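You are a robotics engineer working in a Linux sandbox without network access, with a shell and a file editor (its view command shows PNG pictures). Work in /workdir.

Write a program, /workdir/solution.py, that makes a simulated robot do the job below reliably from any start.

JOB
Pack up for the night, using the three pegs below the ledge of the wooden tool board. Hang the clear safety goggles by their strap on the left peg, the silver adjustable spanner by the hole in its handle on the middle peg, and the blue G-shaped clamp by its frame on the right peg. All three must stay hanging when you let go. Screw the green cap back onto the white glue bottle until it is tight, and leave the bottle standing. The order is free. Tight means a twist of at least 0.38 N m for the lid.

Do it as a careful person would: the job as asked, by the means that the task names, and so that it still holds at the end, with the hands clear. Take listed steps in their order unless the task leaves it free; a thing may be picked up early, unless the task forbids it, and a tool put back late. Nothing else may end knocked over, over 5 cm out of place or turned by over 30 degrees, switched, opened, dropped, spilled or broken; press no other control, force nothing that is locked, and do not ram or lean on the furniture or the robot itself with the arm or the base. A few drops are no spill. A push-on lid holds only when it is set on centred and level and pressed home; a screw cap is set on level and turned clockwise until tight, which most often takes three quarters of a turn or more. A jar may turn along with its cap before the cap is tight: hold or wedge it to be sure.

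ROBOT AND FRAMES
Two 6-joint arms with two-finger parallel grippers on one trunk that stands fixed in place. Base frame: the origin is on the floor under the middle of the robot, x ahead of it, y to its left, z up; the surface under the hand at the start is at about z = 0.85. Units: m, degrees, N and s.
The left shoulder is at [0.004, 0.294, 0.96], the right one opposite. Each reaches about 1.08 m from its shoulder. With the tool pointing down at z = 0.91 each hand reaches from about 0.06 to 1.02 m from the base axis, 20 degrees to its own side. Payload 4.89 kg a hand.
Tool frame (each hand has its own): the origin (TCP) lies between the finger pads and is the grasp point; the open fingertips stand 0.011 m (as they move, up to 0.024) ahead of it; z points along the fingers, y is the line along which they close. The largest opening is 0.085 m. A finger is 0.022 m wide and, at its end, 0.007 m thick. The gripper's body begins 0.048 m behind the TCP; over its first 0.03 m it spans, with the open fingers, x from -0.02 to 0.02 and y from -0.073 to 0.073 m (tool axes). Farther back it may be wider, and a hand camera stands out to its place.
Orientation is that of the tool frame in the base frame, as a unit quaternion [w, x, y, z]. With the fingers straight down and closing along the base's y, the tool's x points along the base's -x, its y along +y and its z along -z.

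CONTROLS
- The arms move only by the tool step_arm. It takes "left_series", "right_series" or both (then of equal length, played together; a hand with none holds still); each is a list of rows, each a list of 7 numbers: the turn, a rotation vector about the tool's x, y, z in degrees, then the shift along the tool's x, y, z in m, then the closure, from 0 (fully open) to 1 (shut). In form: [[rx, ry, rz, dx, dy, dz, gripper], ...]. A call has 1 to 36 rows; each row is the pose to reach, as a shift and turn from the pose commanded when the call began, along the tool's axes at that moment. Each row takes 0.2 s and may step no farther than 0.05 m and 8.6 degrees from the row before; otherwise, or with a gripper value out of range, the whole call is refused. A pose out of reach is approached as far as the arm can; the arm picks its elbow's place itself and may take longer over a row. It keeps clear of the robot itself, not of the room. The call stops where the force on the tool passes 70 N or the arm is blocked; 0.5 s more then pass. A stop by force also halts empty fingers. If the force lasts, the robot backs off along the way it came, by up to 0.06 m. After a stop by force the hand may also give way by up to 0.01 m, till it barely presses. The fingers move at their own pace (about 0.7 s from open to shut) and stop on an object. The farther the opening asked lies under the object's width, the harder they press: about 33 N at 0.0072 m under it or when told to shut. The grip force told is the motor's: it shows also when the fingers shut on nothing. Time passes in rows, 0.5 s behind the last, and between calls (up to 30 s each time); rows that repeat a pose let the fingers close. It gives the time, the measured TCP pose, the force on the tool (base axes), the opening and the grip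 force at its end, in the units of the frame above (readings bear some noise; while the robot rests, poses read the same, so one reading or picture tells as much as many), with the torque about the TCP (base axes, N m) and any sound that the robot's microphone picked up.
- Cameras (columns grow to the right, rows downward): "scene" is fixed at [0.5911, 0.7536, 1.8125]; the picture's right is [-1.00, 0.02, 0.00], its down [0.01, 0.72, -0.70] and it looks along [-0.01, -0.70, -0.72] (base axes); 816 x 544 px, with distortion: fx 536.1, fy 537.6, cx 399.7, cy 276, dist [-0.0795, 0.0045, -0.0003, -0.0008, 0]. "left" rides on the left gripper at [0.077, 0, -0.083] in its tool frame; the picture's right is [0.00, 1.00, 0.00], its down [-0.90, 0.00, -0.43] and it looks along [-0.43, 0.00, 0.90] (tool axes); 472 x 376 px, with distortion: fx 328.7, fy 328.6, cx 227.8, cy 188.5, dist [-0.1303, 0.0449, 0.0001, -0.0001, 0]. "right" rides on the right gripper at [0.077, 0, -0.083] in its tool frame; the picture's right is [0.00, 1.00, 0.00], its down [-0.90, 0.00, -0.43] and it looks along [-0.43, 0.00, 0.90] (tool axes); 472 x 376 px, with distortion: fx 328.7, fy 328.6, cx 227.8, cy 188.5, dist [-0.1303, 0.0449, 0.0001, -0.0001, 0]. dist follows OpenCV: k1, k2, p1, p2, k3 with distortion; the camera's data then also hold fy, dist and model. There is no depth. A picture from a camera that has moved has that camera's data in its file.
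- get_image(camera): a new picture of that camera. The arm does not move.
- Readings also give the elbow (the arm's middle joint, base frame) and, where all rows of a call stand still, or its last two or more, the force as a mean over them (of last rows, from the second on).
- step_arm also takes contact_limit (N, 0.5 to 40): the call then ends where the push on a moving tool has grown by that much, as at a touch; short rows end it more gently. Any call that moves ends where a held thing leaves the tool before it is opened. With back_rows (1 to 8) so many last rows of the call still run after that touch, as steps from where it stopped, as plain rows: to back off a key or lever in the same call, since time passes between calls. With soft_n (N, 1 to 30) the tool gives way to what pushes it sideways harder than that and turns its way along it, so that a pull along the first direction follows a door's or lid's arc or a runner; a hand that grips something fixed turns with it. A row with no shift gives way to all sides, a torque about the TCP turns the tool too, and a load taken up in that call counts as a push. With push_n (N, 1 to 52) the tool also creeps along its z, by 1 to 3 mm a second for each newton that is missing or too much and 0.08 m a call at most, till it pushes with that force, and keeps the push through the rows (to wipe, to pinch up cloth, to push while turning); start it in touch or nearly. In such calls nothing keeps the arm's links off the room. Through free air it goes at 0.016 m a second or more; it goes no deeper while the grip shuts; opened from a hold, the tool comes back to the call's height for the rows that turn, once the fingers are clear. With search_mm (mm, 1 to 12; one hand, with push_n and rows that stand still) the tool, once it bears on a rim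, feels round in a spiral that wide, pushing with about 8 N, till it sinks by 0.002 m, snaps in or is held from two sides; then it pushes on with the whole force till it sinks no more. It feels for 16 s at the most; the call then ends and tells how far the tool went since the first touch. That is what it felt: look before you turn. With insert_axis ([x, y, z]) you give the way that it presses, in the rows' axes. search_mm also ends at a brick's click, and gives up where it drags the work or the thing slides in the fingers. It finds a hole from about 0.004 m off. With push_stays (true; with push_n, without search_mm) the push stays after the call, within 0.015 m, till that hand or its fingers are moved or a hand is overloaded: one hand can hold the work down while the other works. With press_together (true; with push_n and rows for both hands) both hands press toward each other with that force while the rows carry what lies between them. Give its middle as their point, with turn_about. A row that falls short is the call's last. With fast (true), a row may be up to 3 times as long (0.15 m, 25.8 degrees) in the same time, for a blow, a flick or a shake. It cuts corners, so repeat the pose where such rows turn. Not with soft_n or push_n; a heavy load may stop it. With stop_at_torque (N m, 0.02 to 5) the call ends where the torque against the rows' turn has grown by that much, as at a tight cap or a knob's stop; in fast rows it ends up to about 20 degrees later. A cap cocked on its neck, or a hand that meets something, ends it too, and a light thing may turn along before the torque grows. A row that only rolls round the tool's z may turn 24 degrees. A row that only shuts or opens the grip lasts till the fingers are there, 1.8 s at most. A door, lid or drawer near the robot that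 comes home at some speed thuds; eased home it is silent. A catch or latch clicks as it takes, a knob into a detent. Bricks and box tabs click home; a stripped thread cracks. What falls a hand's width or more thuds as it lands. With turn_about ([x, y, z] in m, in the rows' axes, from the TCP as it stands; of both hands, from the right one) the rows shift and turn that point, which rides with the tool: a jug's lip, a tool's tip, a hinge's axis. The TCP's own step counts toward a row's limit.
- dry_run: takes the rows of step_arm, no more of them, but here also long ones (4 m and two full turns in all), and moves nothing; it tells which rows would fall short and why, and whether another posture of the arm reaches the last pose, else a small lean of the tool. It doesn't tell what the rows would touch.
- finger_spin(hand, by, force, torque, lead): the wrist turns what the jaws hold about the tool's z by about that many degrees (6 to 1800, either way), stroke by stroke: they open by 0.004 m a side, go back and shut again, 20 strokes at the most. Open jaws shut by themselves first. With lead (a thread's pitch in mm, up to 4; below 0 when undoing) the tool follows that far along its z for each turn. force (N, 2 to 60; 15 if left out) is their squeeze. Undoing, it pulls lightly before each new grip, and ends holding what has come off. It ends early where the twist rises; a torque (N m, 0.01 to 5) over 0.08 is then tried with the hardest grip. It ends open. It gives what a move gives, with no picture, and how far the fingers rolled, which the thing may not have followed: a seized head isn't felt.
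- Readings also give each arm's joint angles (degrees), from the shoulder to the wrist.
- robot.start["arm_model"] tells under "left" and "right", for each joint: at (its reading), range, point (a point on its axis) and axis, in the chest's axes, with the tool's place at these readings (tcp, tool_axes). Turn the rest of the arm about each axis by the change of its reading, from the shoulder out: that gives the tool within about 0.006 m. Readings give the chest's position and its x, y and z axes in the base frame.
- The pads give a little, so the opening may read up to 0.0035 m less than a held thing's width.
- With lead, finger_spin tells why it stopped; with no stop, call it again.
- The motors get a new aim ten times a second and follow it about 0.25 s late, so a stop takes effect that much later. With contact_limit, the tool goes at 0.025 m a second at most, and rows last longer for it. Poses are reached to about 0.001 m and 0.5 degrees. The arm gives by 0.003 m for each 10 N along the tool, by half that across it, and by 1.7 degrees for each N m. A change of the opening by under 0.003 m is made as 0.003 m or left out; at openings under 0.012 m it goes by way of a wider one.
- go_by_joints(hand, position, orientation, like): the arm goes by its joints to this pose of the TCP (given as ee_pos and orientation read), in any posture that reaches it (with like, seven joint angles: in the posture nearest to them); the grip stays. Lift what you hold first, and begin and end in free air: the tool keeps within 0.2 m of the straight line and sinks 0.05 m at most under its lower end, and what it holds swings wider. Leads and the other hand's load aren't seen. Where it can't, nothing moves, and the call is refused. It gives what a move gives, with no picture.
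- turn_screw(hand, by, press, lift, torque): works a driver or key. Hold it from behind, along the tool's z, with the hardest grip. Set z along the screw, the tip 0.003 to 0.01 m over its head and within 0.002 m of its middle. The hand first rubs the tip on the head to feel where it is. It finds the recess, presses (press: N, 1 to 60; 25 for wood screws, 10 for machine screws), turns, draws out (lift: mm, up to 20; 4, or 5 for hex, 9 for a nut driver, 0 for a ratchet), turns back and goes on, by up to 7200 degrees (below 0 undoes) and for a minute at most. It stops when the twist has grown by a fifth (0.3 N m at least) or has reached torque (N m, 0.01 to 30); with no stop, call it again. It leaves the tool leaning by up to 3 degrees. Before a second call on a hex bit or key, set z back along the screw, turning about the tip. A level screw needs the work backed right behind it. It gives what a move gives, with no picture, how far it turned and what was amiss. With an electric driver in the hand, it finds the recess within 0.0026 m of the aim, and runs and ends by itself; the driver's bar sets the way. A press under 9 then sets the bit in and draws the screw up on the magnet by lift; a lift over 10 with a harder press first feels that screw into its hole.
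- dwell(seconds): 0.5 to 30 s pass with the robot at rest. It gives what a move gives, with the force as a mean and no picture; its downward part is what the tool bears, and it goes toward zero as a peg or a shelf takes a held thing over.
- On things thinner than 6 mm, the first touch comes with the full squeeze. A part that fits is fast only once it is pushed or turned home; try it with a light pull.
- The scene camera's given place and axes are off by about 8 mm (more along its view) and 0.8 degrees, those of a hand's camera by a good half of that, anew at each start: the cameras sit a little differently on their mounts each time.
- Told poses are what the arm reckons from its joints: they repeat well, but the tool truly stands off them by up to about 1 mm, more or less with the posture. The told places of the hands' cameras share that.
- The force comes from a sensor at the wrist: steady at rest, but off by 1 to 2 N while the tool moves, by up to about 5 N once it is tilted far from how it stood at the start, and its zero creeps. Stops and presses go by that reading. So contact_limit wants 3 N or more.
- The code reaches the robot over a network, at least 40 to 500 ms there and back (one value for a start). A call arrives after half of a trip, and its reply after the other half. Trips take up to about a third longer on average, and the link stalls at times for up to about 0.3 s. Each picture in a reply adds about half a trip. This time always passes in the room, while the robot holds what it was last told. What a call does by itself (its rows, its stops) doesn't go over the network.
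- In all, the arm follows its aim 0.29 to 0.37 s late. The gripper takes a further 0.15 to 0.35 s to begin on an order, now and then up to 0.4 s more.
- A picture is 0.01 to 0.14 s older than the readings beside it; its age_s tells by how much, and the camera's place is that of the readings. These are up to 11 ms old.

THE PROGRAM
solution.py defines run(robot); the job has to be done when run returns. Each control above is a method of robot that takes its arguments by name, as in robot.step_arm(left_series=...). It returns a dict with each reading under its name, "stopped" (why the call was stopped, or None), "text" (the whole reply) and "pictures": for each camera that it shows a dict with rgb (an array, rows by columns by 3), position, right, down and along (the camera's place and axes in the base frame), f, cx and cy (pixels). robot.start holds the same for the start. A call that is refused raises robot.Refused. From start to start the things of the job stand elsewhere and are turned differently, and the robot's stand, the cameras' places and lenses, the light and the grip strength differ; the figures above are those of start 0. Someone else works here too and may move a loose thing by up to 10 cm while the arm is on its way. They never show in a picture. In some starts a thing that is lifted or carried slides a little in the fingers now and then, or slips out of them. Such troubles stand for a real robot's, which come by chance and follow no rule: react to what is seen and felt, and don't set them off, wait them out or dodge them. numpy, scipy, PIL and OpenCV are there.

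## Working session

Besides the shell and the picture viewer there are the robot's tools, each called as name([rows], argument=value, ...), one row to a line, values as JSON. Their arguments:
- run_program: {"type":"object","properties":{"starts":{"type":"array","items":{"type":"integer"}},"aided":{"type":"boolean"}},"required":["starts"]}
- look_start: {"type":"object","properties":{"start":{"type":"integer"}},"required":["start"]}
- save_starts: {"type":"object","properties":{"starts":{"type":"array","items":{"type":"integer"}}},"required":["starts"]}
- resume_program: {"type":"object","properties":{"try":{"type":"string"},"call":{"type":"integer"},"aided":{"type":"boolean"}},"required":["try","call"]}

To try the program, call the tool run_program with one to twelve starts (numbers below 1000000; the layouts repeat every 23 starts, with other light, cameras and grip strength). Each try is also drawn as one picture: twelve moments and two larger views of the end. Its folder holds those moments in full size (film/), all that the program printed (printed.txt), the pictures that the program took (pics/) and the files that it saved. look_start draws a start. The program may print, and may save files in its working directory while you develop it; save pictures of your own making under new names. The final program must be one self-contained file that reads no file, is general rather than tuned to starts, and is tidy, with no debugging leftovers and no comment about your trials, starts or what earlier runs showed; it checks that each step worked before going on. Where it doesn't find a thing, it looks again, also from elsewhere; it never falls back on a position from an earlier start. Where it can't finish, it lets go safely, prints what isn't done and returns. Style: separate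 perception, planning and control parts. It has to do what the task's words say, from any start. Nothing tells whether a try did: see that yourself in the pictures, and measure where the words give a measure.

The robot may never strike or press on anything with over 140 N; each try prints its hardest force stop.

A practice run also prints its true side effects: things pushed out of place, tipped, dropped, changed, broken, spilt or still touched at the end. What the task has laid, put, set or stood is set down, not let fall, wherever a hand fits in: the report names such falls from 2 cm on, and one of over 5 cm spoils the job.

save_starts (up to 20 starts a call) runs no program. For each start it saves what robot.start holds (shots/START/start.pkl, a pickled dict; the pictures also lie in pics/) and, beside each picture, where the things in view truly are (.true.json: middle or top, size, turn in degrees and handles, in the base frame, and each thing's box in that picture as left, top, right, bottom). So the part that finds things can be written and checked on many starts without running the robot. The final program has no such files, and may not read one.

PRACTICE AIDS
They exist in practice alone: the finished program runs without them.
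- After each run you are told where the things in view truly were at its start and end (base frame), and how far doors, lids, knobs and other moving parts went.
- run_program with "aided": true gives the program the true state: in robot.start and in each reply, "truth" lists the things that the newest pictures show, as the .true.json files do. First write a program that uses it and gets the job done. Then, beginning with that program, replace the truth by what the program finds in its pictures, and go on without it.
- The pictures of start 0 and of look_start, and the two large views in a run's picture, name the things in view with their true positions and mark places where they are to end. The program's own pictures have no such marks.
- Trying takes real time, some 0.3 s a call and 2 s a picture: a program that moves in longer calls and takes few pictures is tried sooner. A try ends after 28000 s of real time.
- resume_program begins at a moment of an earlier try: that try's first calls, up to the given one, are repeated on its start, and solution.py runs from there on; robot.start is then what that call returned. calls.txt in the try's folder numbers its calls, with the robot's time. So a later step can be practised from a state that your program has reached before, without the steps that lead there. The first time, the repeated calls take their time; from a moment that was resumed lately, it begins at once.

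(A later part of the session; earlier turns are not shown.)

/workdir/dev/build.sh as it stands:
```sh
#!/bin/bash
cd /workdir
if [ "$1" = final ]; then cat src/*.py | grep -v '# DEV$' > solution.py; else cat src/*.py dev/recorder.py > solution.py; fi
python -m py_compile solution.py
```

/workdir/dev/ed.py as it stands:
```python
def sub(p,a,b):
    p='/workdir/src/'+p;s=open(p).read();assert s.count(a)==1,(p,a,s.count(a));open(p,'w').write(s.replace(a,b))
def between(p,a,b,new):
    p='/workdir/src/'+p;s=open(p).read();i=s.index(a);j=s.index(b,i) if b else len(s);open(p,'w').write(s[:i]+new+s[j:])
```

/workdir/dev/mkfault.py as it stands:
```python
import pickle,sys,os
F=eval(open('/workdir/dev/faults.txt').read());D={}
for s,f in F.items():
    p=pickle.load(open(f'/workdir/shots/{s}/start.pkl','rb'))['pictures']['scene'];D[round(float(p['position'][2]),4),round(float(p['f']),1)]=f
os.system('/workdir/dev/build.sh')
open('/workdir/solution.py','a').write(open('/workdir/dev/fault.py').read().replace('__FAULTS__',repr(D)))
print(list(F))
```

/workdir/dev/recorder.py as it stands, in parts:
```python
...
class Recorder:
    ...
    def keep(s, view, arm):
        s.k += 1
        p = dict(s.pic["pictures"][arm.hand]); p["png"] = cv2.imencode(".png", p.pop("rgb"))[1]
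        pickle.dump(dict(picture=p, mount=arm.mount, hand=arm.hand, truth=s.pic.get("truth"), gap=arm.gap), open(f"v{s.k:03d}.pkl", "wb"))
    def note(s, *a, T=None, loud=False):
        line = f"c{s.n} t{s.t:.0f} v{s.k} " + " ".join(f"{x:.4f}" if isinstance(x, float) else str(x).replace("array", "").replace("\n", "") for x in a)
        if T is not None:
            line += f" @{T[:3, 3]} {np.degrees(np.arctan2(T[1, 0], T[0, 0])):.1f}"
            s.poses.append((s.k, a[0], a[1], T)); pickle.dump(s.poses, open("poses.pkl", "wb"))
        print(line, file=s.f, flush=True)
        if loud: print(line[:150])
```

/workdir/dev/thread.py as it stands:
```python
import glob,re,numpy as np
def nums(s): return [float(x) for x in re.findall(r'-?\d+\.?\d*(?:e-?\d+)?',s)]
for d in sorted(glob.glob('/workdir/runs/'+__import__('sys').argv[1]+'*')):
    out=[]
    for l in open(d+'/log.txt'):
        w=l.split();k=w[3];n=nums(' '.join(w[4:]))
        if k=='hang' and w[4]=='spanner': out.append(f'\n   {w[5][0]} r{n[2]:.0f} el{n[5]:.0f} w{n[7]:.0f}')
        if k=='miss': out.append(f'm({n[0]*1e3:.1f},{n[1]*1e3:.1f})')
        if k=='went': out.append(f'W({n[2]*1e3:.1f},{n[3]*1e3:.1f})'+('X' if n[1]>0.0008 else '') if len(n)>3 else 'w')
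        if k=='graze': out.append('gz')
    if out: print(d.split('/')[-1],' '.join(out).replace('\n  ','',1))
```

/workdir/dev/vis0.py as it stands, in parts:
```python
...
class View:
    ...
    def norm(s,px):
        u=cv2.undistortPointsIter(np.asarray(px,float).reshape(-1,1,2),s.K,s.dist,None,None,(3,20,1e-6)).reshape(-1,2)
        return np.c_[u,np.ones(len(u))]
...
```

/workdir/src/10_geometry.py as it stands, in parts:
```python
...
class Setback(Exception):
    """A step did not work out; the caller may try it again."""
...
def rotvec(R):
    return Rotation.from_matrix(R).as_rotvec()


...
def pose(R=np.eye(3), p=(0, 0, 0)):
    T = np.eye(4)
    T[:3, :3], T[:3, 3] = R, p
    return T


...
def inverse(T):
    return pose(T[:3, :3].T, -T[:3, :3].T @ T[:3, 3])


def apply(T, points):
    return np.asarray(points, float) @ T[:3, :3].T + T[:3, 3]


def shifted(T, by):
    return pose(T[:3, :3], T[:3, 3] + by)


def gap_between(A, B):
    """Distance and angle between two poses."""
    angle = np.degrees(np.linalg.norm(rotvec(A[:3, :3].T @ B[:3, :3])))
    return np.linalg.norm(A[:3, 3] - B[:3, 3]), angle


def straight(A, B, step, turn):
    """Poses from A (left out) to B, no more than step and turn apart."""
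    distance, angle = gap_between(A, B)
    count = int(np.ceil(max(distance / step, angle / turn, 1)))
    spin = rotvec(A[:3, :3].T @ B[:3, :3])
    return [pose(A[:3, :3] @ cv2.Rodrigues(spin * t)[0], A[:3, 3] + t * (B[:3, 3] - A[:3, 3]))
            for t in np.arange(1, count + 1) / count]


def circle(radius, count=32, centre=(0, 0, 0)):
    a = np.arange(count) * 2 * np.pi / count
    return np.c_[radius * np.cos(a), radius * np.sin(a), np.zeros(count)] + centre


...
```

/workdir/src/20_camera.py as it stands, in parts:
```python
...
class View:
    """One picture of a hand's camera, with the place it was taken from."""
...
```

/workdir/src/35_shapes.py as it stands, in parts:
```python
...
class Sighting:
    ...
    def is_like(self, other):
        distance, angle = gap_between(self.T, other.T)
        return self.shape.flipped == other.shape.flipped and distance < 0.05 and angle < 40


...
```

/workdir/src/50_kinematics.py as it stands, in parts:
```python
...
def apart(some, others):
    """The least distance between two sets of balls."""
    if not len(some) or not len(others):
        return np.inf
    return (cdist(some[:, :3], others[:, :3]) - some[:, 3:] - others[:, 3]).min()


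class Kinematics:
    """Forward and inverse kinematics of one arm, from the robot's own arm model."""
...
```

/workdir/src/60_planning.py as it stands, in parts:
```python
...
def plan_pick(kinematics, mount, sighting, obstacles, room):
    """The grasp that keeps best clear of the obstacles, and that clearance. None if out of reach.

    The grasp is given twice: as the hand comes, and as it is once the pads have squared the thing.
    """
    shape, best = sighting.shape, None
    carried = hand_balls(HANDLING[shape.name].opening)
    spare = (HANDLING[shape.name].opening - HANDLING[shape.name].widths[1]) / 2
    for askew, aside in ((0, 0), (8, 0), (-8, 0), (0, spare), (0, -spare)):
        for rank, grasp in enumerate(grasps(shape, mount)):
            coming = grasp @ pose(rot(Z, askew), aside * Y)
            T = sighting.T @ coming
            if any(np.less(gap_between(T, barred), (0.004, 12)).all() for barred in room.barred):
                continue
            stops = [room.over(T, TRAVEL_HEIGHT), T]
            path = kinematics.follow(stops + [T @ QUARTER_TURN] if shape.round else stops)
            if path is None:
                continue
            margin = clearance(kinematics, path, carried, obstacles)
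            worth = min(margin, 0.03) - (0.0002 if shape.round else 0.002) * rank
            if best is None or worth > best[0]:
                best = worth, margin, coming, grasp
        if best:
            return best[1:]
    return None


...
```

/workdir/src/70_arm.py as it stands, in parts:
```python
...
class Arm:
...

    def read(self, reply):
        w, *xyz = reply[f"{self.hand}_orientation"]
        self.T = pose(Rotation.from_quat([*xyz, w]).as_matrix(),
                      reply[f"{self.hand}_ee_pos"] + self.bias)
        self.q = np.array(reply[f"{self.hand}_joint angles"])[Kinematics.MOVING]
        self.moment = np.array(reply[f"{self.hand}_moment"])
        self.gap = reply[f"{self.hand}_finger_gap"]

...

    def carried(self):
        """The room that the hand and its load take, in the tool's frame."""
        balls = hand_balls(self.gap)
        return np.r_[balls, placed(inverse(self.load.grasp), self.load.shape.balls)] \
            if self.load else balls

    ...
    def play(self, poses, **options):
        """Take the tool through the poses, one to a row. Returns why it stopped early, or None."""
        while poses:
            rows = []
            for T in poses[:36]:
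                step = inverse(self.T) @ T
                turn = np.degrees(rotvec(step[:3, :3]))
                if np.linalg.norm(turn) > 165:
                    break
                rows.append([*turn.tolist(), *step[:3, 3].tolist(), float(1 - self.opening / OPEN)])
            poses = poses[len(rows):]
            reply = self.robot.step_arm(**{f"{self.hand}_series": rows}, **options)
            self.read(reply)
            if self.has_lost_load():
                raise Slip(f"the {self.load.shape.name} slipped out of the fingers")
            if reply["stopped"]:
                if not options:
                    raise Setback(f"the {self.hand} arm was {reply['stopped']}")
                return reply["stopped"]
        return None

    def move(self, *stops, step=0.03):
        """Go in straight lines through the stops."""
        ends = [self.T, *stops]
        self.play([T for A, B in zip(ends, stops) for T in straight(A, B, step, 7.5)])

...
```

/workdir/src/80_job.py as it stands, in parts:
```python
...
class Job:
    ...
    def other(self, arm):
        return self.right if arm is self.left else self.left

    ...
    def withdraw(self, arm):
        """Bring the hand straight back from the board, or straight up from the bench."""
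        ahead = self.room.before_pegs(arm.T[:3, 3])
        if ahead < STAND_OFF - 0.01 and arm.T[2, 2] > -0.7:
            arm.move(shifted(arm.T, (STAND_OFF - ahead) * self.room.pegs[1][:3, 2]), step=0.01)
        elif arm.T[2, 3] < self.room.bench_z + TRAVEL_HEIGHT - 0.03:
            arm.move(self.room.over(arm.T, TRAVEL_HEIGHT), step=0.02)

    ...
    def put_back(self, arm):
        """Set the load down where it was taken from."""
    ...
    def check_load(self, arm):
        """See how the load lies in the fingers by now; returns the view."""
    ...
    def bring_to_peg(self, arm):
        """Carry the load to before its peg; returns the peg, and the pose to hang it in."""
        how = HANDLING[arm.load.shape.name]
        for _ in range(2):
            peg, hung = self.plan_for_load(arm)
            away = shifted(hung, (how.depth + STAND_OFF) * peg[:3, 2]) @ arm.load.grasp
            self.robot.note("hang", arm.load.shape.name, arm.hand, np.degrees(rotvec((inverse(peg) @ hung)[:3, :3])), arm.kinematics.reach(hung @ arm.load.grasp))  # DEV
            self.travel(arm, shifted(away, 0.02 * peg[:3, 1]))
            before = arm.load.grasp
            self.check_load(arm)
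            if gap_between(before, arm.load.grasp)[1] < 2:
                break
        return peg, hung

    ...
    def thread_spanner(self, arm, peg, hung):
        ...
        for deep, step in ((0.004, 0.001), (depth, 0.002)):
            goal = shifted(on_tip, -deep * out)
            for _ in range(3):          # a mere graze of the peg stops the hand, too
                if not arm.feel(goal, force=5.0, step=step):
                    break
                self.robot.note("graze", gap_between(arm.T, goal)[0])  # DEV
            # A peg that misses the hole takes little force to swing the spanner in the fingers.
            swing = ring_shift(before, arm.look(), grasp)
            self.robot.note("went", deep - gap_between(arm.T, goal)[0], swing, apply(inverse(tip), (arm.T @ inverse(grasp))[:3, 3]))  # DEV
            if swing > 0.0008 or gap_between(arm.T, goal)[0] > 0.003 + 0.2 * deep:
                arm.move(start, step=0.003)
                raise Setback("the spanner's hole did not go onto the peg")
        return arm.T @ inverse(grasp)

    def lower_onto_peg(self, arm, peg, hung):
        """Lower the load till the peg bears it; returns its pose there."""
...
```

```bash
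cd /workdir && cat > /tmp/e.py <<'E'
exec(open('/workdir/dev/ed.py').read())
between('src/10_geometry.py','def straight(A, B, step, turn):','def circle(','''def between(A, B, share):
    """The pose that share of the way from A to B."""
    spin = cv2.Rodrigues(share * rotvec(A[:3, :3].T @ B[:3, :3]))[0]
    return pose(A[:3, :3] @ spin, A[:3, 3] + share * (B[:3, 3] - A[:3, 3]))


def is_near(A, B, distance, angle):
    return np.less(gap_between(A, B), (distance, angle)).all()


def straight(A, B, step, turn):
    """Poses from A (left out) to B, no more than step and turn apart."""
    distance, angle = gap_between(A, B)
    count = int(np.ceil(max(distance / step, angle / turn, 1)))
    return [between(A, B, (i + 1) / count) for i in range(count)]


''')
sub('src/60_planning.py','np.less(gap_between(T, barred), (0.004, 12)).all()','is_near(T, barred, 0.004, 12)')
sub('src/35_shapes.py','''        distance, angle = gap_between(self.T, other.T)
        return self.shape.flipped == other.shape.flipped and distance < 0.05 and angle < 40''','''        return self.shape.flipped == other.shape.flipped and is_near(self.T, other.T, 0.05, 40)''')
between('src/70_arm.py','    def read(self, reply):','    def carried(','''    def read(self, reply, aim=None):
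        """Take in the readings; aim is where the tool was sent, if it got there unhindered.

        The joints stop a little off their aim, each time differently, and rows count from the
        aim. So over short moves the tool's pose T is kept as a running mean of the readings.
        """
        w, *xyz = reply[f"{self.hand}_orientation"]
        self.sensed = pose(Rotation.from_quat([*xyz, w]).as_matrix(),
                           reply[f"{self.hand}_ee_pos"] + self.bias)
        if aim is not None and is_near(self.T, aim, 0.15, 20) and is_near(aim, self.sensed, 0.0015, 0.5):
            self.readings = min(self.readings + 1, 4)
            self.T = between(aim, self.sensed, 1 / self.readings)
        else:
            self.readings, self.T = 1, self.sensed
        self.q = np.array(reply[f"{self.hand}_joint angles"])[Kinematics.MOVING]
        self.moment = np.array(reply[f"{self.hand}_moment"])
        self.gap = reply[f"{self.hand}_finger_gap"]

    def look(self):
        view = View(self.robot.get_image(camera=self.hand)["pictures"][self.hand], self.mount)
        change = view.tool[:3, 3] - self.sensed[:3, 3]
        self.bias, self.T, self.sensed = self.bias + change, shifted(self.T, change), view.tool
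        self.robot.keep(view, self)  # DEV
        return view

    def wait(self, seconds):
        self.read(self.robot.dwell(seconds=seconds))

''')
sub('src/70_arm.py','''            poses = poses[len(rows):]
            reply = self.robot.step_arm(**{f"{self.hand}_series": rows}, **options)
            self.read(reply)
''','''            aim, poses = poses[len(rows) - 1], poses[len(rows):]
            reply = self.robot.step_arm(**{f"{self.hand}_series": rows}, **options)
            self.read(reply, None if reply["stopped"] or "push_n" in options else aim)
''')
sub('src/80_job.py','''        for _ in range(2):
            miss = apply(inverse(tip), (arm.T @ inverse(grasp))[:3, 3])[:2]
            self.robot.note("miss", miss)  # DEV
            if np.linalg.norm(miss) > 0.0005:
                arm.move(start)
''','''        self.robot.note("miss", apply(inverse(tip), (arm.sensed @ inverse(grasp))[:3, 3])[:2], arm.readings)  # DEV
''')
sub('src/80_job.py','swing, apply(inverse(tip), (arm.T @ inverse(grasp))[:3, 3]))  # DEV','swing, apply(inverse(tip), (arm.sensed @ inverse(grasp))[:3, 3]))  # DEV')
sub('src/80_job.py','''                arm.move(start, step=0.003)
                raise Setback("the spanner's hole''','''                arm.move(start, step=0.003)
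                self.withdraw(arm)
                self.check_load(arm)
                self.put_back(arm)
                raise Setback("the spanner's hole''')
E
cat dev/ed.py; python3 /tmp/e.py && dev/build.sh && grep -n 'def straight' -A8 src/10_geometry.py; grep -n '\.wait(' src/*.py
```

```text
def sub(p,a,b):
    p='/workdir/src/'+p;s=open(p).read();assert s.count(a)==1,(p,a,s.count(a));open(p,'w').write(s.replace(a,b))
def between(p,a,b,new):
    p='/workdir/src/'+p;s=open(p).read();i=s.index(a);j=s.index(b,i) if b else len(s);open(p,'w').write(s[:i]+new+s[j:])
src/80_job.py:381:            arm.wait(1.5)Traceback (most recent call last):
  File "/tmp/e.py", line 2, in <module>
    between('src/10_geometry.py','def straight(A, B, step, turn):','def circle(','''def between(A, B, share):
    ~~~~~~~^^^^^^^^^^^^^^^^^^^^^^^^^^^^^^^^^^^^^^^^^^^^^^^^^^^^^^^^^^^^^^^^^^^^^^^^^^^^^^^^^^^^^^^^^^^^^^^^^^
        """The pose that share of the way from A to B."""
        ^^^^^^^^^^^^^^^^^^^^^^^^^^^^^^^^^^^^^^^^^^^^^^^^^
    ...<14 lines>...
    
    
    ''')
    ^^^^
  File "<string>", line 4, in between
FileNotFoundError: [Errno 2] No such file or directory: '/workdir/src/src/10_geometry.py'
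```

```bash
cd /workdir && sed -i "s#('src/#('#" /tmp/e.py && python3 /tmp/e.py && dev/build.sh && cat > dev/faults.txt <<'E'
{204:(["spanner"],[("aim","",(0.0025,0,0)),("aim","",(0,0.003,0))]),
210:(["spanner"],[("aim","",(-0.0025,0,0)),("aim","",(0,-0.002,0))]),
211:(["spanner"],[("aim","",(0.0008,0,0)),("aim","",(0.0008,0,0))]),
212:(["spanner"],[("aim","",(-0.0008,0,0)),("aim","",(-0.0008,0,0))]),
213:(["spanner"],[("aim","",(0,0.0008,0))]),
214:(["spanner"],[("aim","",(0,-0.0008,0))]),
215:(["spanner"],[("aim","",(0.0012,0,0))]),
216:(["spanner"],[("aim","",(-0.0012,0,0))]),
217:(["spanner"],[("aim","",(0.0012,0,0))]),
218:(["spanner"],[("aim","",(-0.0012,0,0))]),
219:(["spanner"],[("aim","",(-0.0016,0,0))]),
220:(["spanner"],[("aim","",(0.0016,0,0))]),
}
E
python3 dev/mkfault.py
```

```text
[204, 210, 211, 212, 213, 214, 215, 216, 217, 218, 219, 220]
```

run_program(starts=[204,210,211,212,215,216,217,218,219,220], aided=true)

```text
start 204: the program ran to its end; ended at 168 s after 84 calls; force stops 0; side effects: none; picture: runs/029_start204/film.png
truly, at the start (base frame, m): g clamp middle [0.388, -0.282, 0.863], turned -163.0 degrees; right peg top [1.06, -0.2, 1.229], turned -90.0 degrees; adjustable spanner middle [0.453, 0.034, 0.858], turned 1.0 degrees; middle peg top [1.06, 0.05, 1.229], turned -90.0 degrees; safety goggles middle [0.417, 0.253, 0.887], turned 87.0 degrees; left peg top [1.06, 0.3, 1.229], turned -90.0 degrees; glue bottle middle [0.497, -0.099, 0.934], turned 40.0 degrees
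truly, at the end (base frame, m): g clamp middle [0.388, -0.282, 0.863], turned -163.0 degrees; right peg top [1.06, -0.2, 1.229], turned -90.0 degrees; adjustable spanner middle [1.019, 0.05, 1.135], turned -39.0 degrees; middle peg top [1.06, 0.05, 1.229], turned -90.0 degrees; safety goggles middle [0.417, 0.253, 0.887], turned 87.0 degrees; left peg top [1.06, 0.3, 1.229], turned -90.0 degrees; glue bottle middle [0.497, -0.099, 0.934], turned 40.0 degrees; oak rail middle [0.62, -0.4, 0.865], turned -97.0 degrees; left dowel middle [0.67, 0.5, 0.898], slid to 0.0 (shut 0.0, open 0.014); dowelled rail middle [0.67, 0.43, 0.87], turned -90.0 degrees; drill stop button middle [0.685, 0.784, 1.325], slid to -0.0 (shut 0.0, open 0.004); glue brush middle [0.72, -0.38, 0.857], turned -90.0 degrees; wood shaving middle [0.59, -0.6, 0.852], turned -128.0 degrees
truly, parts that move: right dowel slides from 0 (shut) to 14 (open) mm: 0 at the start, 0 to 0 on the way, 0 at the end; left dowel slides from 0 (shut) to 14 (open) mm: 0 at the start, 0 to 0 on the way, 0 at the end; drill stop button slides from 0 (shut) to 4 (open) mm: -0 at the start, -0 to -0 on the way, -0 at the end; middle bench drawer slides from 0 (shut) to 360 (open) mm: 0 at the start, 0 to 0 on the way, 0 at the end; drill feed lever turns from 0 (shut) to 100 (open) degrees: -0 at the start, -0 to -0 on the way, -0 at the end; drill guard turns from 0 (shut) to 100 (open) degrees: 0 at the start, 0 to 0 on the way, 0 at the end
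['spanner'] [('aim', '', (0.0025, 0, 0)), ('aim', '', (0, 0.003, 0))]
Done.

start 210: the program ran to its end; ended at 493 s after 247 calls; force stops 0; side effects: none; picture: runs/029_start210/film.png
truly, at the start (base frame, m): g clamp middle [0.385, -0.311, 0.863], turned 135.0 degrees; right peg top [1.06, -0.2, 1.229], turned -90.0 degrees; adjustable spanner middle [0.436, 0.027, 0.858], turned -3.0 degrees; middle peg top [1.06, 0.05, 1.229], turned -90.0 degrees; safety goggles middle [0.392, 0.319, 0.887], turned 81.0 degrees; left peg top [1.06, 0.3, 1.229], turned -90.0 degrees; glue bottle middle [0.416, -0.063, 0.934], turned 151.0 degrees
truly, at the end (base frame, m): g clamp middle [0.385, -0.311, 0.863], turned 135.0 degrees; right peg top [1.06, -0.2, 1.229], turned -90.0 degrees; adjustable spanner middle [1.051, 0.05, 1.131], turned -169.0 degrees; middle peg top [1.06, 0.05, 1.229], turned -90.0 degrees; safety goggles middle [0.392, 0.319, 0.887], turned 81.0 degrees; left peg top [1.06, 0.3, 1.229], turned -90.0 degrees; glue bottle middle [0.442, -0.133, 0.934], turned 151.0 degrees; right dowel middle [0.67, 0.36, 0.898], slid to 0.0 (shut 0.0, open 0.014); oak rail middle [0.62, -0.4, 0.865], turned -97.0 degrees; left dowel middle [0.67, 0.5, 0.898], slid to 0.0 (shut 0.0, open 0.014); dowelled rail middle [0.67, 0.43, 0.87], turned -90.0 degrees; glue brush middle [0.72, -0.38, 0.857], turned -90.0 degrees; wood shaving middle [0.59, -0.6, 0.852], turned -128.0 degrees
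truly, parts that move: right dowel slides from 0 (shut) to 14 (open) mm: 0 at the start, 0 to 0 on the way, 0 at the end; left dowel slides from 0 (shut) to 14 (open) mm: 0 at the start, 0 to 0 on the way, 0 at the end
['spanner'] [('aim', '', (-0.0025, 0, 0)), ('aim', '', (0, -0.002, 0))]
c138 t322 v44 SETBACK the spanner's hole did not go onto the peg
c154 t341 v48 SETBACK the spanner slipped out of the fingers
c204 t426 v62 SETBACK the spanner's hole did not go onto the peg
Done.

start 211: the program ran to its end; ended at 209 s after 97 calls; force stops 0; side effects: none; picture: runs/029_start211/film.png
truly, at the start (base frame, m): g clamp middle [0.388, -0.41, 0.863], turned 119.0 degrees; right peg top [1.01, -0.25, 1.229], turned -90.0 degrees; adjustable spanner middle [0.431, -0.034, 0.858], turned -80.0 degrees; middle peg top [1.01, 0.0, 1.229], turned -90.0 degrees; safety goggles middle [0.357, 0.239, 0.887], turned -100.0 degrees; left peg top [1.01, 0.25, 1.229], turned -90.0 degrees; glue bottle middle [0.339, -0.055, 0.934], turned -93.0 degrees; lid middle [0.33, -0.2, 0.858], turned -90.0 degrees
truly, at the end (base frame, m): g clamp middle [0.388, -0.41, 0.863], turned 119.0 degrees; right peg top [1.01, -0.25, 1.229], turned -90.0 degrees; adjustable spanner middle [0.999, 0.0, 1.132], turned -152.0 degrees; middle peg top [1.01, 0.0, 1.229], turned -90.0 degrees; safety goggles middle [0.357, 0.239, 0.887], turned -100.0 degrees; left peg top [1.01, 0.25, 1.229], turned -90.0 degrees; glue bottle middle [0.309, -0.056, 0.934], turned -93.0 degrees; left dowel middle [0.62, 0.45, 0.898], slid to 0.0 (shut 0.0, open 0.014); right dowel middle [0.62, 0.31, 0.898], slid to 0.0 (shut 0.0, open 0.014); oak rail middle [0.57, -0.45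, 0.865], turned -97.0 degrees; dowelled rail middle [0.62, 0.38, 0.87], turned -90.0 degrees; glue brush middle [0.67, -0.43, 0.857], turned -90.0 degrees; ash offcut middle [0.315, 0.54, 0.862], turned -60.0 degrees; walnut board middle [0.6, -0.19, 0.861], turned -82.0 degrees
truly, parts that move: right dowel slides from 0 (shut) to 14 (open) mm: 0 at the start, 0 to 0 on the way, 0 at the end; left dowel slides from 0 (shut) to 14 (open) mm: 0 at the start, 0 to 0 on the way, 0 at the end; middle bench drawer slides from 0 (shut) to 360 (open) mm: 0 at the start, 0 to 0 on the way, 0 at the end
['spanner'] [('aim', '', (0.0008, 0, 0)), ('aim', '', (0.0008, 0, 0))]
Done.

start 212: the program ran to its end; ended at 159 s after 78 calls; force stops 0; side effects: none; picture: runs/029_start212/film.png
truly, at the start (base frame, m): g clamp middle [0.39, -0.39, 0.863], turned 123.0 degrees; right peg top [1.01, -0.25, 1.229], turned -90.0 degrees; adjustable spanner middle [0.43, -0.07, 0.858], turned -90.0 degrees; middle peg top [1.01, 0.0, 1.229], turned -90.0 degrees; safety goggles middle [0.344, 0.163, 0.887], turned 83.0 degrees; left peg top [1.01, 0.25, 1.229], turned -90.0 degrees; glue bottle middle [0.48, -0.21, 0.934], turned -90.0 degrees; lid middle [0.33, -0.2, 0.858], turned -90.0 degrees
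truly, at the end (base frame, m): g clamp middle [0.39, -0.39, 0.863], turned 123.0 degrees; right peg top [1.01, -0.25, 1.229], turned -90.0 degrees; adjustable spanner middle [0.999, 0.0, 1.132], turned -153.0 degrees; middle peg top [1.01, 0.0, 1.229], turned -90.0 degrees; safety goggles middle [0.344, 0.163, 0.887], turned 83.0 degrees; left peg top [1.01, 0.25, 1.229], turned -90.0 degrees; glue bottle middle [0.48, -0.21, 0.934], turned -90.0 degrees; left dowel middle [0.62, 0.45, 0.898], slid to 0.0 (shut 0.0, open 0.014); right dowel middle [0.62, 0.31, 0.898], slid to 0.0 (shut 0.0, open 0.014); oak rail middle [0.57, -0.45, 0.865], turned -97.0 degrees; drill feed lever middle [0.724, 0.672, 1.376], turned to -0.0 degrees (shut 0.0, open 100.0); dowelled rail middle [0.62, 0.38, 0.87], turned -90.0 degrees; glue brush middle [0.67, -0.43, 0.857], turned -90.0 degrees; walnut board middle [0.6, -0.19, 0.861], turned -82.0 degrees
truly, parts that move: right dowel slides from 0 (shut) to 14 (open) mm: 0 at the start, 0 to 0 on the way, 0 at the end; left dowel slides from 0 (shut) to 14 (open) mm: 0 at the start, 0 to 0 on the way, 0 at the end; drill feed lever turns from 0 (shut) to 100 (open) degrees: -0 at the start, -0 to -0 on the way, -0 at the end
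['spanner'] [('aim', '', (-0.0008, 0, 0)), ('aim', '', (-0.0008, 0, 0))]
Done.

start 215: the program ran to its end; ended at 246 s after 120 calls; force stops 0; side effects: none; picture: runs/029_start215/film.png
truly, at the start (base frame, m): g clamp middle [0.408, -0.422, 0.863], turned 91.0 degrees; right peg top [1.01, -0.3, 1.229], turned -90.0 degrees; adjustable spanner middle [0.447, -0.134, 0.858], turned -112.0 degrees; middle peg top [1.01, -0.05, 1.229], turned -90.0 degrees; safety goggles middle [0.364, 0.188, 0.887], turned 5.0 degrees; left peg top [1.01, 0.2, 1.229], turned -90.0 degrees; glue bottle middle [0.325, -0.168, 0.934], turned -176.0 degrees; lid middle [0.33, -0.25, 0.858], turned -90.0 degrees
truly, at the end (base frame, m): g clamp middle [0.408, -0.422, 0.863], turned 91.0 degrees; right peg top [1.01, -0.3, 1.229], turned -90.0 degrees; adjustable spanner middle [0.997, -0.05, 1.132], turned -164.0 degrees; middle peg top [1.01, -0.05, 1.229], turned -90.0 degrees; safety goggles middle [0.364, 0.188, 0.887], turned 5.0 degrees; left peg top [1.01, 0.2, 1.229], turned -90.0 degrees; glue bottle middle [0.325, -0.168, 0.934], turned -176.0 degrees; drill feed lever middle [0.724, 0.622, 1.376], turned to -0.0 degrees (shut 0.0, open 100.0); left dowel middle [0.62, 0.4, 0.898], slid to 0.0 (shut 0.0, open 0.014); right dowel middle [0.62, 0.26, 0.898], slid to 0.0 (shut 0.0, open 0.014); oak rail middle [0.57, -0.5, 0.865], turned -97.0 degrees; dowelled rail middle [0.62, 0.33, 0.87], turned -90.0 degrees; walnut offcut middle [0.38, 0.52, 0.862], turned -90.0 degrees; walnut board middle [0.6, -0.24, 0.861], turned -82.0 degrees; ash offcut middle [0.315, 0.49, 0.862], turned -60.0 degrees; glue brush middle [0.67, -0.48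, 0.857], turned -90.0 degrees
truly, parts that move: right dowel slides from 0 (shut) to 14 (open) mm: 0 at the start, 0 to 0 on the way, 0 at the end; left dowel slides from 0 (shut) to 14 (open) mm: 0 at the start, 0 to 0 on the way, 0 at the end; drill feed lever turns from 0 (shut) to 100 (open) degrees: -0 at the start, -0 to -0 on the way, -0 at the end
['spanner'] [('aim', '', (0.0012, 0, 0))]
c81 t181 v29 SETBACK the spanner's hole did not go onto the peg
Done.

start 216: the program ran to its end; ended at 202 s after 99 calls; force stops 0; side effects: none; picture: runs/029_start216/film.png
truly, at the start (base frame, m): g clamp middle [0.345, -0.437, 0.863], turned -86.0 degrees; right peg top [1.01, -0.3, 1.229], turned -90.0 degrees; adjustable spanner middle [0.396, -0.067, 0.858], turned -143.0 degrees; middle peg top [1.01, -0.05, 1.229], turned -90.0 degrees; safety goggles middle [0.38, 0.195, 0.887], turned -26.0 degrees; left peg top [1.01, 0.2, 1.229], turned -90.0 degrees; glue bottle middle [0.48, -0.26, 0.934], turned -90.0 degrees; lid middle [0.33, -0.25, 0.858], turned -90.0 degrees
truly, at the end (base frame, m): g clamp middle [0.345, -0.437, 0.863], turned -86.0 degrees; right peg top [1.01, -0.3, 1.229], turned -90.0 degrees; adjustable spanner middle [0.999, -0.048, 1.132], turned 133.0 degrees; middle peg top [1.01, -0.05, 1.229], turned -90.0 degrees; safety goggles middle [0.38, 0.195, 0.887], turned -26.0 degrees; left peg top [1.01, 0.2, 1.229], turned -90.0 degrees; glue bottle middle [0.48, -0.26, 0.934], turned -90.0 degrees; drill stop button middle [0.634, 0.684, 1.325], slid to -0.0 (shut 0.0, open 0.004); drill guard middle [0.652, 0.702, 1.189], turned to 0.0 degrees (shut 0.0, open 100.0); drill feed lever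 middle [0.724, 0.622, 1.376], turned to -0.0 degrees (shut 0.0, open 100.0); drill chuck middle [0.7, 0.7, 1.192], turned to 0.0 degrees (shut 0.0, open 360.0); drill quill middle [0.7, 0.7, 1.284], slid to -0.0 (shut 0.0, open 0.06); oak rail middle [0.57, -0.5, 0.865], turned -97.0 degrees; dowelled rail middle [0.62, 0.33, 0.87], turned -90.0 degrees; walnut block middle [0.48, 0.58, 0.867], turned -96.0 degrees; walnut board middle [0.6, -0.24, 0.861], turned -82.0 degrees
truly, parts that move: right dowel slides from 0 (shut) to 14 (open) mm: 0 at the start, 0 to 0 on the way, 0 at the end; left dowel slides from 0 (shut) to 14 (open) mm: 0 at the start, 0 to 0 on the way, 0 at the end; drill feed lever turns from 0 (shut) to 100 (open) degrees: -0 at the start, -0 to -0 on the way, -0 at the end; drill stop button slides from 0 (shut) to 4 (open) mm: -0 at the start, -0 to -0 on the way, -0 at the end; middle bench drawer slides from 0 (shut) to 360 (open) mm: 0 at the start, 0 to 0 on the way, 0 at the end; drill guard turns from 0 (shut) to 100 (open) degrees: 0 at the start, 0 to 0 on the way, 0 at the end; drill chuck turns from 0 (shut) to 360 (open) degrees: 0 at the start, 0 to 0 on the way, 0 at the end; drill quill slides from 0 (shut) to 60 (open) mm: -0 at the start, -0 to -0 on the way, -0 at the end
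['spanner'] [('aim', '', (-0.0012, 0, 0))]
Done.

start 217: the program ran to its end; ended at 278 s after 120 calls; force stops 0; side effects: none; picture: runs/029_start217/film.png
truly, at the start (base frame, m): g clamp middle [0.32, -0.38, 0.863], turned 43.0 degrees; adjustable spanner middle [0.329, -0.042, 0.858], turned 89.0 degrees; safety goggles middle [0.288, 0.277, 0.887], turned -63.0 degrees; glue bottle middle [0.43, -0.21, 0.934], turned -90.0 degrees; lid middle [0.28, -0.2, 0.858], turned -90.0 degrees
truly, at the end (base frame, m): g clamp middle [0.32, -0.38, 0.863], turned 43.0 degrees; adjustable spanner middle [0.949, 0.0, 1.132], turned -165.0 degrees; middle peg top [0.96, 0.0, 1.229], turned -90.0 degrees; safety goggles middle [0.288, 0.277, 0.887], turned -63.0 degrees; glue bottle middle [0.43, -0.21, 0.934], turned -90.0 degrees; left dowel middle [0.57, 0.45, 0.898], slid to 0.0 (shut 0.0, open 0.014); drill feed lever middle [0.674, 0.672, 1.376], turned to -0.0 degrees (shut 0.0, open 100.0); drill stop button middle [0.585, 0.734, 1.325], slid to -0.0 (shut 0.0, open 0.004); right dowel middle [0.57, 0.31, 0.898], slid to 0.0 (shut 0.0, open 0.014); oak rail middle [0.52, -0.45, 0.865], turned -97.0 degrees; drill guard middle [0.602, 0.752, 1.189], turned to 0.0 degrees (shut 0.0, open 100.0); dowelled rail middle [0.57, 0.38, 0.87], turned -90.0 degrees; drill start button middle [0.585, 0.766, 1.325], slid to -0.0 (shut 0.0, open 0.004); drill quill middle [0.65, 0.75, 1.284], slid to -0.0 (shut 0.0, open 0.06); drill chuck middle [0.65, 0.75, 1.192], turned to 0.0 degrees (shut 0.0, open 360.0); glue brush middle [0.62, -0.43, 0.857], turned -90.0 degrees
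truly, parts that move: right dowel slides from 0 (shut) to 14 (open) mm: 0 at the start, 0 to 0 on the way, 0 at the end; left dowel slides from 0 (shut) to 14 (open) mm: 0 at the start, 0 to 0 on the way, 0 at the end; drill feed lever turns from 0 (shut) to 100 (open) degrees: -0 at the start, -0 to -0 on the way, -0 at the end; drill stop button slides from 0 (shut) to 4 (open) mm: -0 at the start, -0 to -0 on the way, -0 at the end; drill guard turns from 0 (shut) to 100 (open) degrees: 0 at the start, 0 to 0 on the way, 0 at the end; drill chuck turns from 0 (shut) to 360 (open) degrees: 0 at the start, 0 to 0 on the way, 0 at the end; drill quill slides from 0 (shut) to 60 (open) mm: -0 at the start, -0 to -0 on the way, -0 at the end; drill start button slides from 0 (shut) to 4 (open) mm: -0 at the start, -0 to -0 on the way, -0 at the end
['spanner'] [('aim', '', (0.0012, 0, 0))]
c81 t205 v29 SETBACK the spanner's hole did not go onto the peg
Done.

start 218: the program ran to its end; ended at 244 s after 118 calls; force stops 0; side effects: none; picture: runs/029_start218/film.png
truly, at the start (base frame, m): g clamp middle [0.4, -0.35, 0.863], turned -90.0 degrees; adjustable spanner middle [0.439, -0.007, 0.858], turned -92.0 degrees; safety goggles middle [0.314, 0.314, 0.887], turned 90.0 degrees; glue bottle middle [0.407, -0.2, 0.934], turned -80.0 degrees; lid middle [0.33, -0.2, 0.858], turned -90.0 degrees
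truly, at the end (base frame, m): g clamp middle [0.4, -0.35, 0.863], turned -90.0 degrees; adjustable spanner middle [0.999, 0.002, 1.132], turned 124.0 degrees; safety goggles middle [0.314, 0.314, 0.887], turned 90.0 degrees; glue bottle middle [0.407, -0.2, 0.934], turned -80.0 degrees; right dowel middle [0.62, 0.31, 0.898], slid to 0.0 (shut 0.0, open 0.014); drill stop button middle [0.635, 0.734, 1.325], slid to -0.0 (shut 0.0, open 0.004); oak rail middle [0.57, -0.45, 0.865], turned -97.0 degrees; drill feed lever middle [0.724, 0.672, 1.376], turned to -0.0 degrees (shut 0.0, open 100.0); dowelled rail middle [0.62, 0.38, 0.87], turned -90.0 degrees; drill guard middle [0.652, 0.752, 1.189], turned to 0.0 degrees (shut 0.0, open 100.0); drill quill middle [0.7, 0.75, 1.284], slid to -0.0 (shut 0.0, open 0.06); drill chuck middle [0.7, 0.75, 1.192], turned to 0.0 degrees (shut 0.0, open 360.0); glue brush middle [0.67, -0.43, 0.857], turned -90.0 degrees; walnut offcut middle [0.38, 0.57, 0.862], turned -90.0 degrees; ash offcut middle [0.315, 0.54, 0.862], turned -60.0 degrees; walnut block middle [0.48, 0.63, 0.867], turned -96.0 degrees
truly, parts that move: right dowel slides from 0 (shut) to 14 (open) mm: 0 at the start, 0 to 0 on the way, 0 at the end; left dowel slides from 0 (shut) to 14 (open) mm: 0 at the start, 0 to 0 on the way, 0 at the end; drill stop button slides from 0 (shut) to 4 (open) mm: -0 at the start, -0 to -0 on the way, -0 at the end; drill feed lever turns from 0 (shut) to 100 (open) degrees: -0 at the start, -0 to -0 on the way, -0 at the end; drill guard turns from 0 (shut) to 100 (open) degrees: 0 at the start, 0 to 0 on the way, 0 at the end; drill chuck turns from 0 (shut) to 360 (open) degrees: 0 at the start, 0 to 0 on the way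, 0 at the end; drill quill slides from 0 (shut) to 60 (open) mm: -0 at the start, -0 to -0 on the way, -0 at the end
['spanner'] [('aim', '', (-0.0012, 0, 0))]
c79 t178 v28 SETBACK the spanner's hole did not go onto the peg
Done.

start 219: the program ran to its end; ended at 170 s after 77 calls; force stops 0; side effects: none; picture: runs/029_start219/film.png
truly, at the start (base frame, m): g clamp middle [0.354, -0.36, 0.863], turned 133.0 degrees; right peg top [1.01, -0.2, 1.229], turned -90.0 degrees; adjustable spanner middle [0.437, 0.009, 0.858], turned -115.0 degrees; middle peg top [1.01, 0.05, 1.229], turned -90.0 degrees; safety goggles middle [0.339, 0.291, 0.887], turned -97.0 degrees; left peg top [1.01, 0.3, 1.229], turned -90.0 degrees; glue bottle middle [0.478, -0.209, 0.934], turned -169.0 degrees; lid middle [0.33, -0.15, 0.858], turned -90.0 degrees
truly, at the end (base frame, m): g clamp middle [0.354, -0.36, 0.863], turned 133.0 degrees; right peg top [1.01, -0.2, 1.229], turned -90.0 degrees; adjustable spanner middle [0.997, 0.05, 1.132], turned -159.0 degrees; middle peg top [1.01, 0.05, 1.229], turned -90.0 degrees; safety goggles middle [0.339, 0.291, 0.887], turned -97.0 degrees; left peg top [1.01, 0.3, 1.229], turned -90.0 degrees; glue bottle middle [0.478, -0.209, 0.934], turned -169.0 degrees; oak rail middle [0.57, -0.4, 0.865], turned -97.0 degrees; glue brush middle [0.67, -0.38, 0.857], turned -90.0 degrees; drill feed lever middle [0.724, 0.722, 1.376], turned to -0.0 degrees (shut 0.0, open 100.0); wood shaving middle [0.54, -0.6, 0.852], turned -128.0 degrees; drill guard middle [0.652, 0.802, 1.189], turned to 0.0 degrees (shut 0.0, open 100.0)
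truly, parts that move: right dowel slides from 0 (shut) to 14 (open) mm: 0 at the start, 0 to 0 on the way, 0 at the end; left dowel slides from 0 (shut) to 14 (open) mm: 0 at the start, 0 to 0 on the way, 0 at the end; drill feed lever turns from 0 (shut) to 100 (open) degrees: -0 at the start, -0 to -0 on the way, -0 at the end; drill guard turns from 0 (shut) to 100 (open) degrees: 0 at the start, 0 to 0 on the way, 0 at the end; drill chuck turns from 0 (shut) to 360 (open) degrees: 0 at the start, 0 to 0 on the way, 0 at the end; drill quill slides from 0 (shut) to 60 (open) mm: -0 at the start, -0 to -0 on the way, -0 at the end
['spanner'] [('aim', '', (-0.0016, 0, 0))]
Done.

start 220: the program ran to its end; ended at 265 s after 125 calls; force stops 0; side effects: none; picture: runs/029_start220/film.png
truly, at the start (base frame, m): g clamp middle [0.421, -0.412, 0.863], turned 122.0 degrees; right peg top [1.01, -0.3, 1.229], turned -90.0 degrees; adjustable spanner middle [0.447, -0.078, 0.858], turned -90.0 degrees; middle peg top [1.01, -0.05, 1.229], turned -90.0 degrees; safety goggles middle [0.4, 0.249, 0.887], turned -20.0 degrees; left peg top [1.01, 0.2, 1.229], turned -90.0 degrees; glue bottle middle [0.337, -0.08, 0.934], turned 56.0 degrees
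truly, at the end (base frame, m): g clamp middle [0.421, -0.412, 0.863], turned 122.0 degrees; right peg top [1.01, -0.3, 1.229], turned -90.0 degrees; adjustable spanner middle [0.999, -0.05, 1.132], turned -162.0 degrees; middle peg top [1.01, -0.05, 1.229], turned -90.0 degrees; safety goggles middle [0.4, 0.249, 0.887], turned -20.0 degrees; left peg top [1.01, 0.2, 1.229], turned -90.0 degrees; glue bottle middle [0.337, -0.08, 0.934], turned 56.0 degrees; drill guard middle [0.652, 0.702, 1.189], turned to 0.0 degrees (shut 0.0, open 100.0); drill feed lever middle [0.724, 0.622, 1.376], turned to -0.0 degrees (shut 0.0, open 100.0); drill quill middle [0.7, 0.7, 1.284], slid to -0.0 (shut 0.0, open 0.06); drill chuck middle [0.7, 0.7, 1.192], turned to 0.0 degrees (shut 0.0, open 360.0); right dowel middle [0.62, 0.26, 0.898], slid to 0.0 (shut 0.0, open 0.014); dowelled rail middle [0.62, 0.33, 0.87], turned -90.0 degrees; oak rail middle [0.57, -0.5, 0.865], turned -97.0 degrees; walnut offcut middle [0.38, 0.52, 0.862], turned -90.0 degrees; walnut block middle [0.48, 0.58, 0.867], turned -96.0 degrees
truly, parts that move: right dowel slides from 0 (shut) to 14 (open) mm: 0 at the start, 0 to 0 on the way, 0 at the end; left dowel slides from 0 (shut) to 14 (open) mm: 0 at the start, 0 to 0 on the way, 0 at the end; drill guard turns from 0 (shut) to 100 (open) degrees: 0 at the start, 0 to 0 on the way, 0 at the end; drill feed lever turns from 0 (shut) to 100 (open) degrees: -0 at the start, -0 to -0 on the way, -0 at the end; drill chuck turns from 0 (shut) to 360 (open) degrees: 0 at the start, 0 to 0 on the way, 0 at the end; drill quill slides from 0 (shut) to 60 (open) mm: -0 at the start, -0 to -0 on the way, -0 at the end
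['spanner'] [('aim', '', (0.0016, 0, 0))]
c83 t196 v29 SETBACK the spanner's hole did not go onto the peg
Done.
```

```bash
cd /workdir; python3 dev/summ.py 029; python3 dev/thread.py 029; grep -E 'truth adj|thread|miss|graze|went|lowered|hanging|inhand' runs/029_start204/log.txt | cut -c1-170 | tail -22; grep -E 'bottle|aside' runs/029_start210/log.txt | cut -c1-130 | head -40
```

```text
start204 sp21.1 gz gz went2/0.0 gz gz gz went26/0.0 low(3,1,-25) H0.71/-8 | turn0 tw0:0.00
start210 bo58.3 aside44 [v26 still sp 0.04] bo59.6 aside30 sp21.6 [v40 inh sp 1.00 4,0,-0 r-2,0] gz went2/0.6 gz gz gz went22/6.6 [v44 inh sp 0.92 10,0,1 r-22,0] <<c138 v44 the spanner's hole did not go onto the peg>> sp21.6 <<c154 v48 the spanner slipped out of the fingers>> sp21.6 [v56 inh sp 1.00 3,-1,0 r-6,-0] gz gz gz went0/1.2 [v62 inh sp 1.00 2,0,-0 r-8,-0] <<c204 v62 the spanner's hole did not go onto the peg>> sp21.6 [v67 inh sp 1.00 2,-1,0 r-5,-0] went4/0.0 went30/0.0 low(-0,-0,-29) H0.84/-29 | turn0 tw0:0.00
start211 bo58.0 aside30 [v26 still sp 0.66] sp21.1 went4/0.0 went30/0.0 low(-1,1,-29) H0.89/-39 | turn0 tw0:0.00
start212 sp21.5 went4/0.0 went30/0.0 low(-1,0,-32) H0.95/-39 | turn0 tw0:0.00
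start215 sp21.3 went4/0.0 gz gz gz went20/0.0 <<c81 v29 the spanner's hole did not go onto the peg>> sp21.3 went4/0.0 went30/0.0 low(-1,0,-28) H0.90/-38 | turn0 tw0:0.00
start216 [v22 still sp 0.10] sp21.1 [v30 inh sp 1.00 0,-0,-0 r3,0] [v31 inh sp 1.00 3,0,0 r-14,-0] went4/0.0 went30/0.0 low(-2,-0,-28) H0.72/-29 | turn0 tw0:0.00
start217 sp21.1 went4/0.0 gz gz gz went20/0.0 <<c81 v29 the spanner's hole did not go onto the peg>> sp21.1 went3/0.0 went30/0.0 low(-2,-2,-31) H0.79/-40 | turn0 tw0:0.00
start218 sp21.2 went2/0.0 gz gz gz went30/6.3 [v28 inh sp 0.97 10,0,2 r-27,-0] <<c79 v28 the spanner's hole did not go onto the peg>> sp21.2 went4/0.0 went29/0.0 low(-1,-1,-27) H0.92/-38 | turn0 tw0:0.00
start219 sp21.5 went4/0.0 went30/0.0 low(-4,1,-26) H0.88/-34 | turn0 tw0:0.00
start220 sp21.6 [v23 inh sp 1.00 6,-1,1 r-18,0] [v24 inh sp 1.00 2,0,-0 r-4,-0] [v26 inh sp 1.00 6,-0,-0 r3,-0] went3/9.6 [v29 inh sp 0.89 6,-0,-0 r-8,0] <<c83 v29 the spanner's hole did not go onto the peg>> sp21.6 [v34 inh sp 1.00 5,-1,0 r-4,-0] went4/0.0 went30/0.0 low(-2,-1,-27) H0.90/-32 | turn0 tw0:0.00
029_start204  l r8 el18 w108 m(0.2,-0.6) gz gz W(0.7,-0.4) gz gz gz W(1.3,0.5)
029_start210  l r8 el18 w107 m(-0.4,-0.1) gz W(0.6,0.0) gz gz gz W(2.6,0.2)X 
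   l r8 el18 w107 
   l r5 el22 w106 m(0.1,0.2) gz gz gz W(-0.5,0.2)X 
   l r8 el18 w107 
   l r5 el22 w106 m(0.9,-0.1) W(-0.1,-0.2) W(-0.3,0.4)
029_start211  r r12 el37 w111 m(-0.1,0.6) W(-0.7,0.1) W(-0.6,0.5)
029_start212  r r12 el37 w112 m(-0.3,0.2) W(0.2,0.0) W(0.2,-0.3)
029_start215  r r12 el47 w108 m(-0.4,0.5) W(-0.4,0.1) gz gz gz W(-0.4,0.1) 
   r r12 el47 w108 m(0.2,-0.6) W(0.2,-0.3) W(0.2,-0.0)
029_start216  r r12 el46 w109 
   r r12 el45 w108 m(-0.1,0.3) W(0.3,0.3) W(0.4,0.1)
029_start217  l r-12 el54 w112 m(0.4,0.6) W(-0.2,0.3) gz gz gz W(-0.2,0.3) 
   l r-12 el54 w112 m(-0.3,0.7) W(0.1,0.3) W(-0.6,0.8)
029_start218  r r12 el37 w111 m(0.3,0.2) W(0.1,0.4) gz gz gz W(-0.6,0.3)X 
   r r12 el37 w111 m(-0.0,0.1) W(0.1,-0.7) W(-0.4,0.1)
029_start219  l r8 el41 w109 m(0.1,0.3) W(0.7,0.3) W(0.4,0.5)
029_start220  r r12 el44 w108 
   r r-5 el40 w106 m(-0.5,0.0) W(0.6,0.5)X 
   r r12 el44 w108 
   r r12 el44 w109 m(-0.4,0.3) W(-0.0,-0.0) W(-0.2,0.0)
c61 t133 v23    truth adjustable spanner [ 981.   66. 1140. -124.   85.]
c62 t133 v24 inhand spanner 1.0000 [-0.      0.0001  0.    ] [-0.      0.0336 -0.    ] 0.0211 @[0.9926 0.0772 1.2298] 57.1
c63 t134 v24    truth adjustable spanner [ 980.   10. 1140. -125.   85.]
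c64 t134 v25 inhand spanner 1.0000 [ 0.0001 -0.0001 -0.    ] [-0.     -0.7123 -0.    ] 0.0211 @[0.9911 0.0208 1.2304] 60.1
c64 t134 v25 thread [-0.0006 -0.0001  0.0018]
c65 t137 v25    truth adjustable spanner [ 998.   37. 1141. -128.   84.]
c66 t137 v26 miss [ 0.0002 -0.0006] 2
c67 t140 v26    truth adjustable spanner [1010.   37. 1139.  -96.   89.]
c67 t140 v26 graze 0.0049
c68 t142 v26    truth adjustable spanner [1014.   37. 1139.  -79.   91.]
c68 t142 v26 graze 0.0016
c70 t143 v27 went 0.0022 0.0000 [ 0.0007 -0.0004 -0.0022]
c71 t146 v27    truth adjustable spanner [1042.   38. 1138.  -28.  104.]
c71 t146 v27 graze 0.0046
c72 t148 v27 graze 0.0044
c73 t149 v27 graze 0.0042
c74 t149 v28 went 0.0258 0.0000 [ 0.0013  0.0005 -0.0261]
c75 t150 v28 lowered spanner [ 0.003   0.0006 -0.0251]
c76 t152 v28    truth adjustable spanner [1014.   42. 1135. -109.   89.]
c77 t153 v28    truth adjustable spanner [1020.   53. 1135.   23.   91.]
c78 t155 v28    truth adjustable spanner [1019.   50. 1135.  -39.   91.]
c82 t160 v29 hanging spanner 0.7062 [-0.0016  0.0001 -0.0076] @[1.0292 0.0493 1.2255] 174.5
c0 t0 v0    truth glue bottle [416. -63. 934. 151.   0.]
c41 t72 v18 found bottle 1.1132 False @[ 0.415  -0.0633  0.8499] 0.0
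c43 t106 v19 still bottle 1.0000 0.0008 @[ 0.4149 -0.0625  0.8499] 0.0
c46 t119 v20 still bottle 1.0000 0.0004 @[ 0.4152 -0.0629  0.8499] 0.0
c49 t127 v21 still bottle 1.0000 0.0001 @[ 0.4151 -0.063   0.8499] 0.0
c51 t132 v22 still bottle 1.0000 0.0001 @[ 0.4152 -0.0629  0.8499] 0.0
c53 t136 v22 took bottle 0.0583
c53 t136 v22 aside [ 0.0114 -0.043   0.    ]
c54 t140 v22    truth glue bottle [ 427. -106.  940.  151.    0.]
c55 t143 v22    truth glue bottle [ 427. -107.  934.  151.    0.]
c63 t164 v23 still bottle 1.0000 0.0006 @[ 0.4261 -0.1068  0.8499] 0.0
c79 t193 v30 still bottle 1.0000 0.0004 @[ 0.4264 -0.1065  0.8499] 0.0
c82 t205 v31 still bottle 1.0000 0.0001 @[ 0.4263 -0.1066  0.8499] 0.0
c85 t212 v32 still bottle 1.0000 0.0002 @[ 0.4264 -0.1064  0.8499] 0.0
c87 t218 v33 still bottle 1.0000 0.0001 @[ 0.4263 -0.1064  0.8499] 0.0
c89 t221 v33 took bottle 0.0596
c89 t221 v33 aside [ 0.015  -0.0261  0.    ]
c90 t224 v33    truth glue bottle [ 442. -133.  940.  151.    0.]
c91 t227 v33    truth glue bottle [ 442. -133.  934.  151.    0.]
c99 t249 v34 still bottle 1.0000 0.0006 @[ 0.4409 -0.1331  0.8499] 0.0
c142 t326 v45 still bottle 1.0000 0.0008 @[ 0.4416 -0.1328  0.8499] 0.0
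c165 t358 v52 still bottle 1.0000 0.0001 @[ 0.4416 -0.1329  0.8499] 0.0
c208 t430 v63 still bottle 1.0000 0.0001 @[ 0.4415 -0.1329  0.8499] 0.0
```

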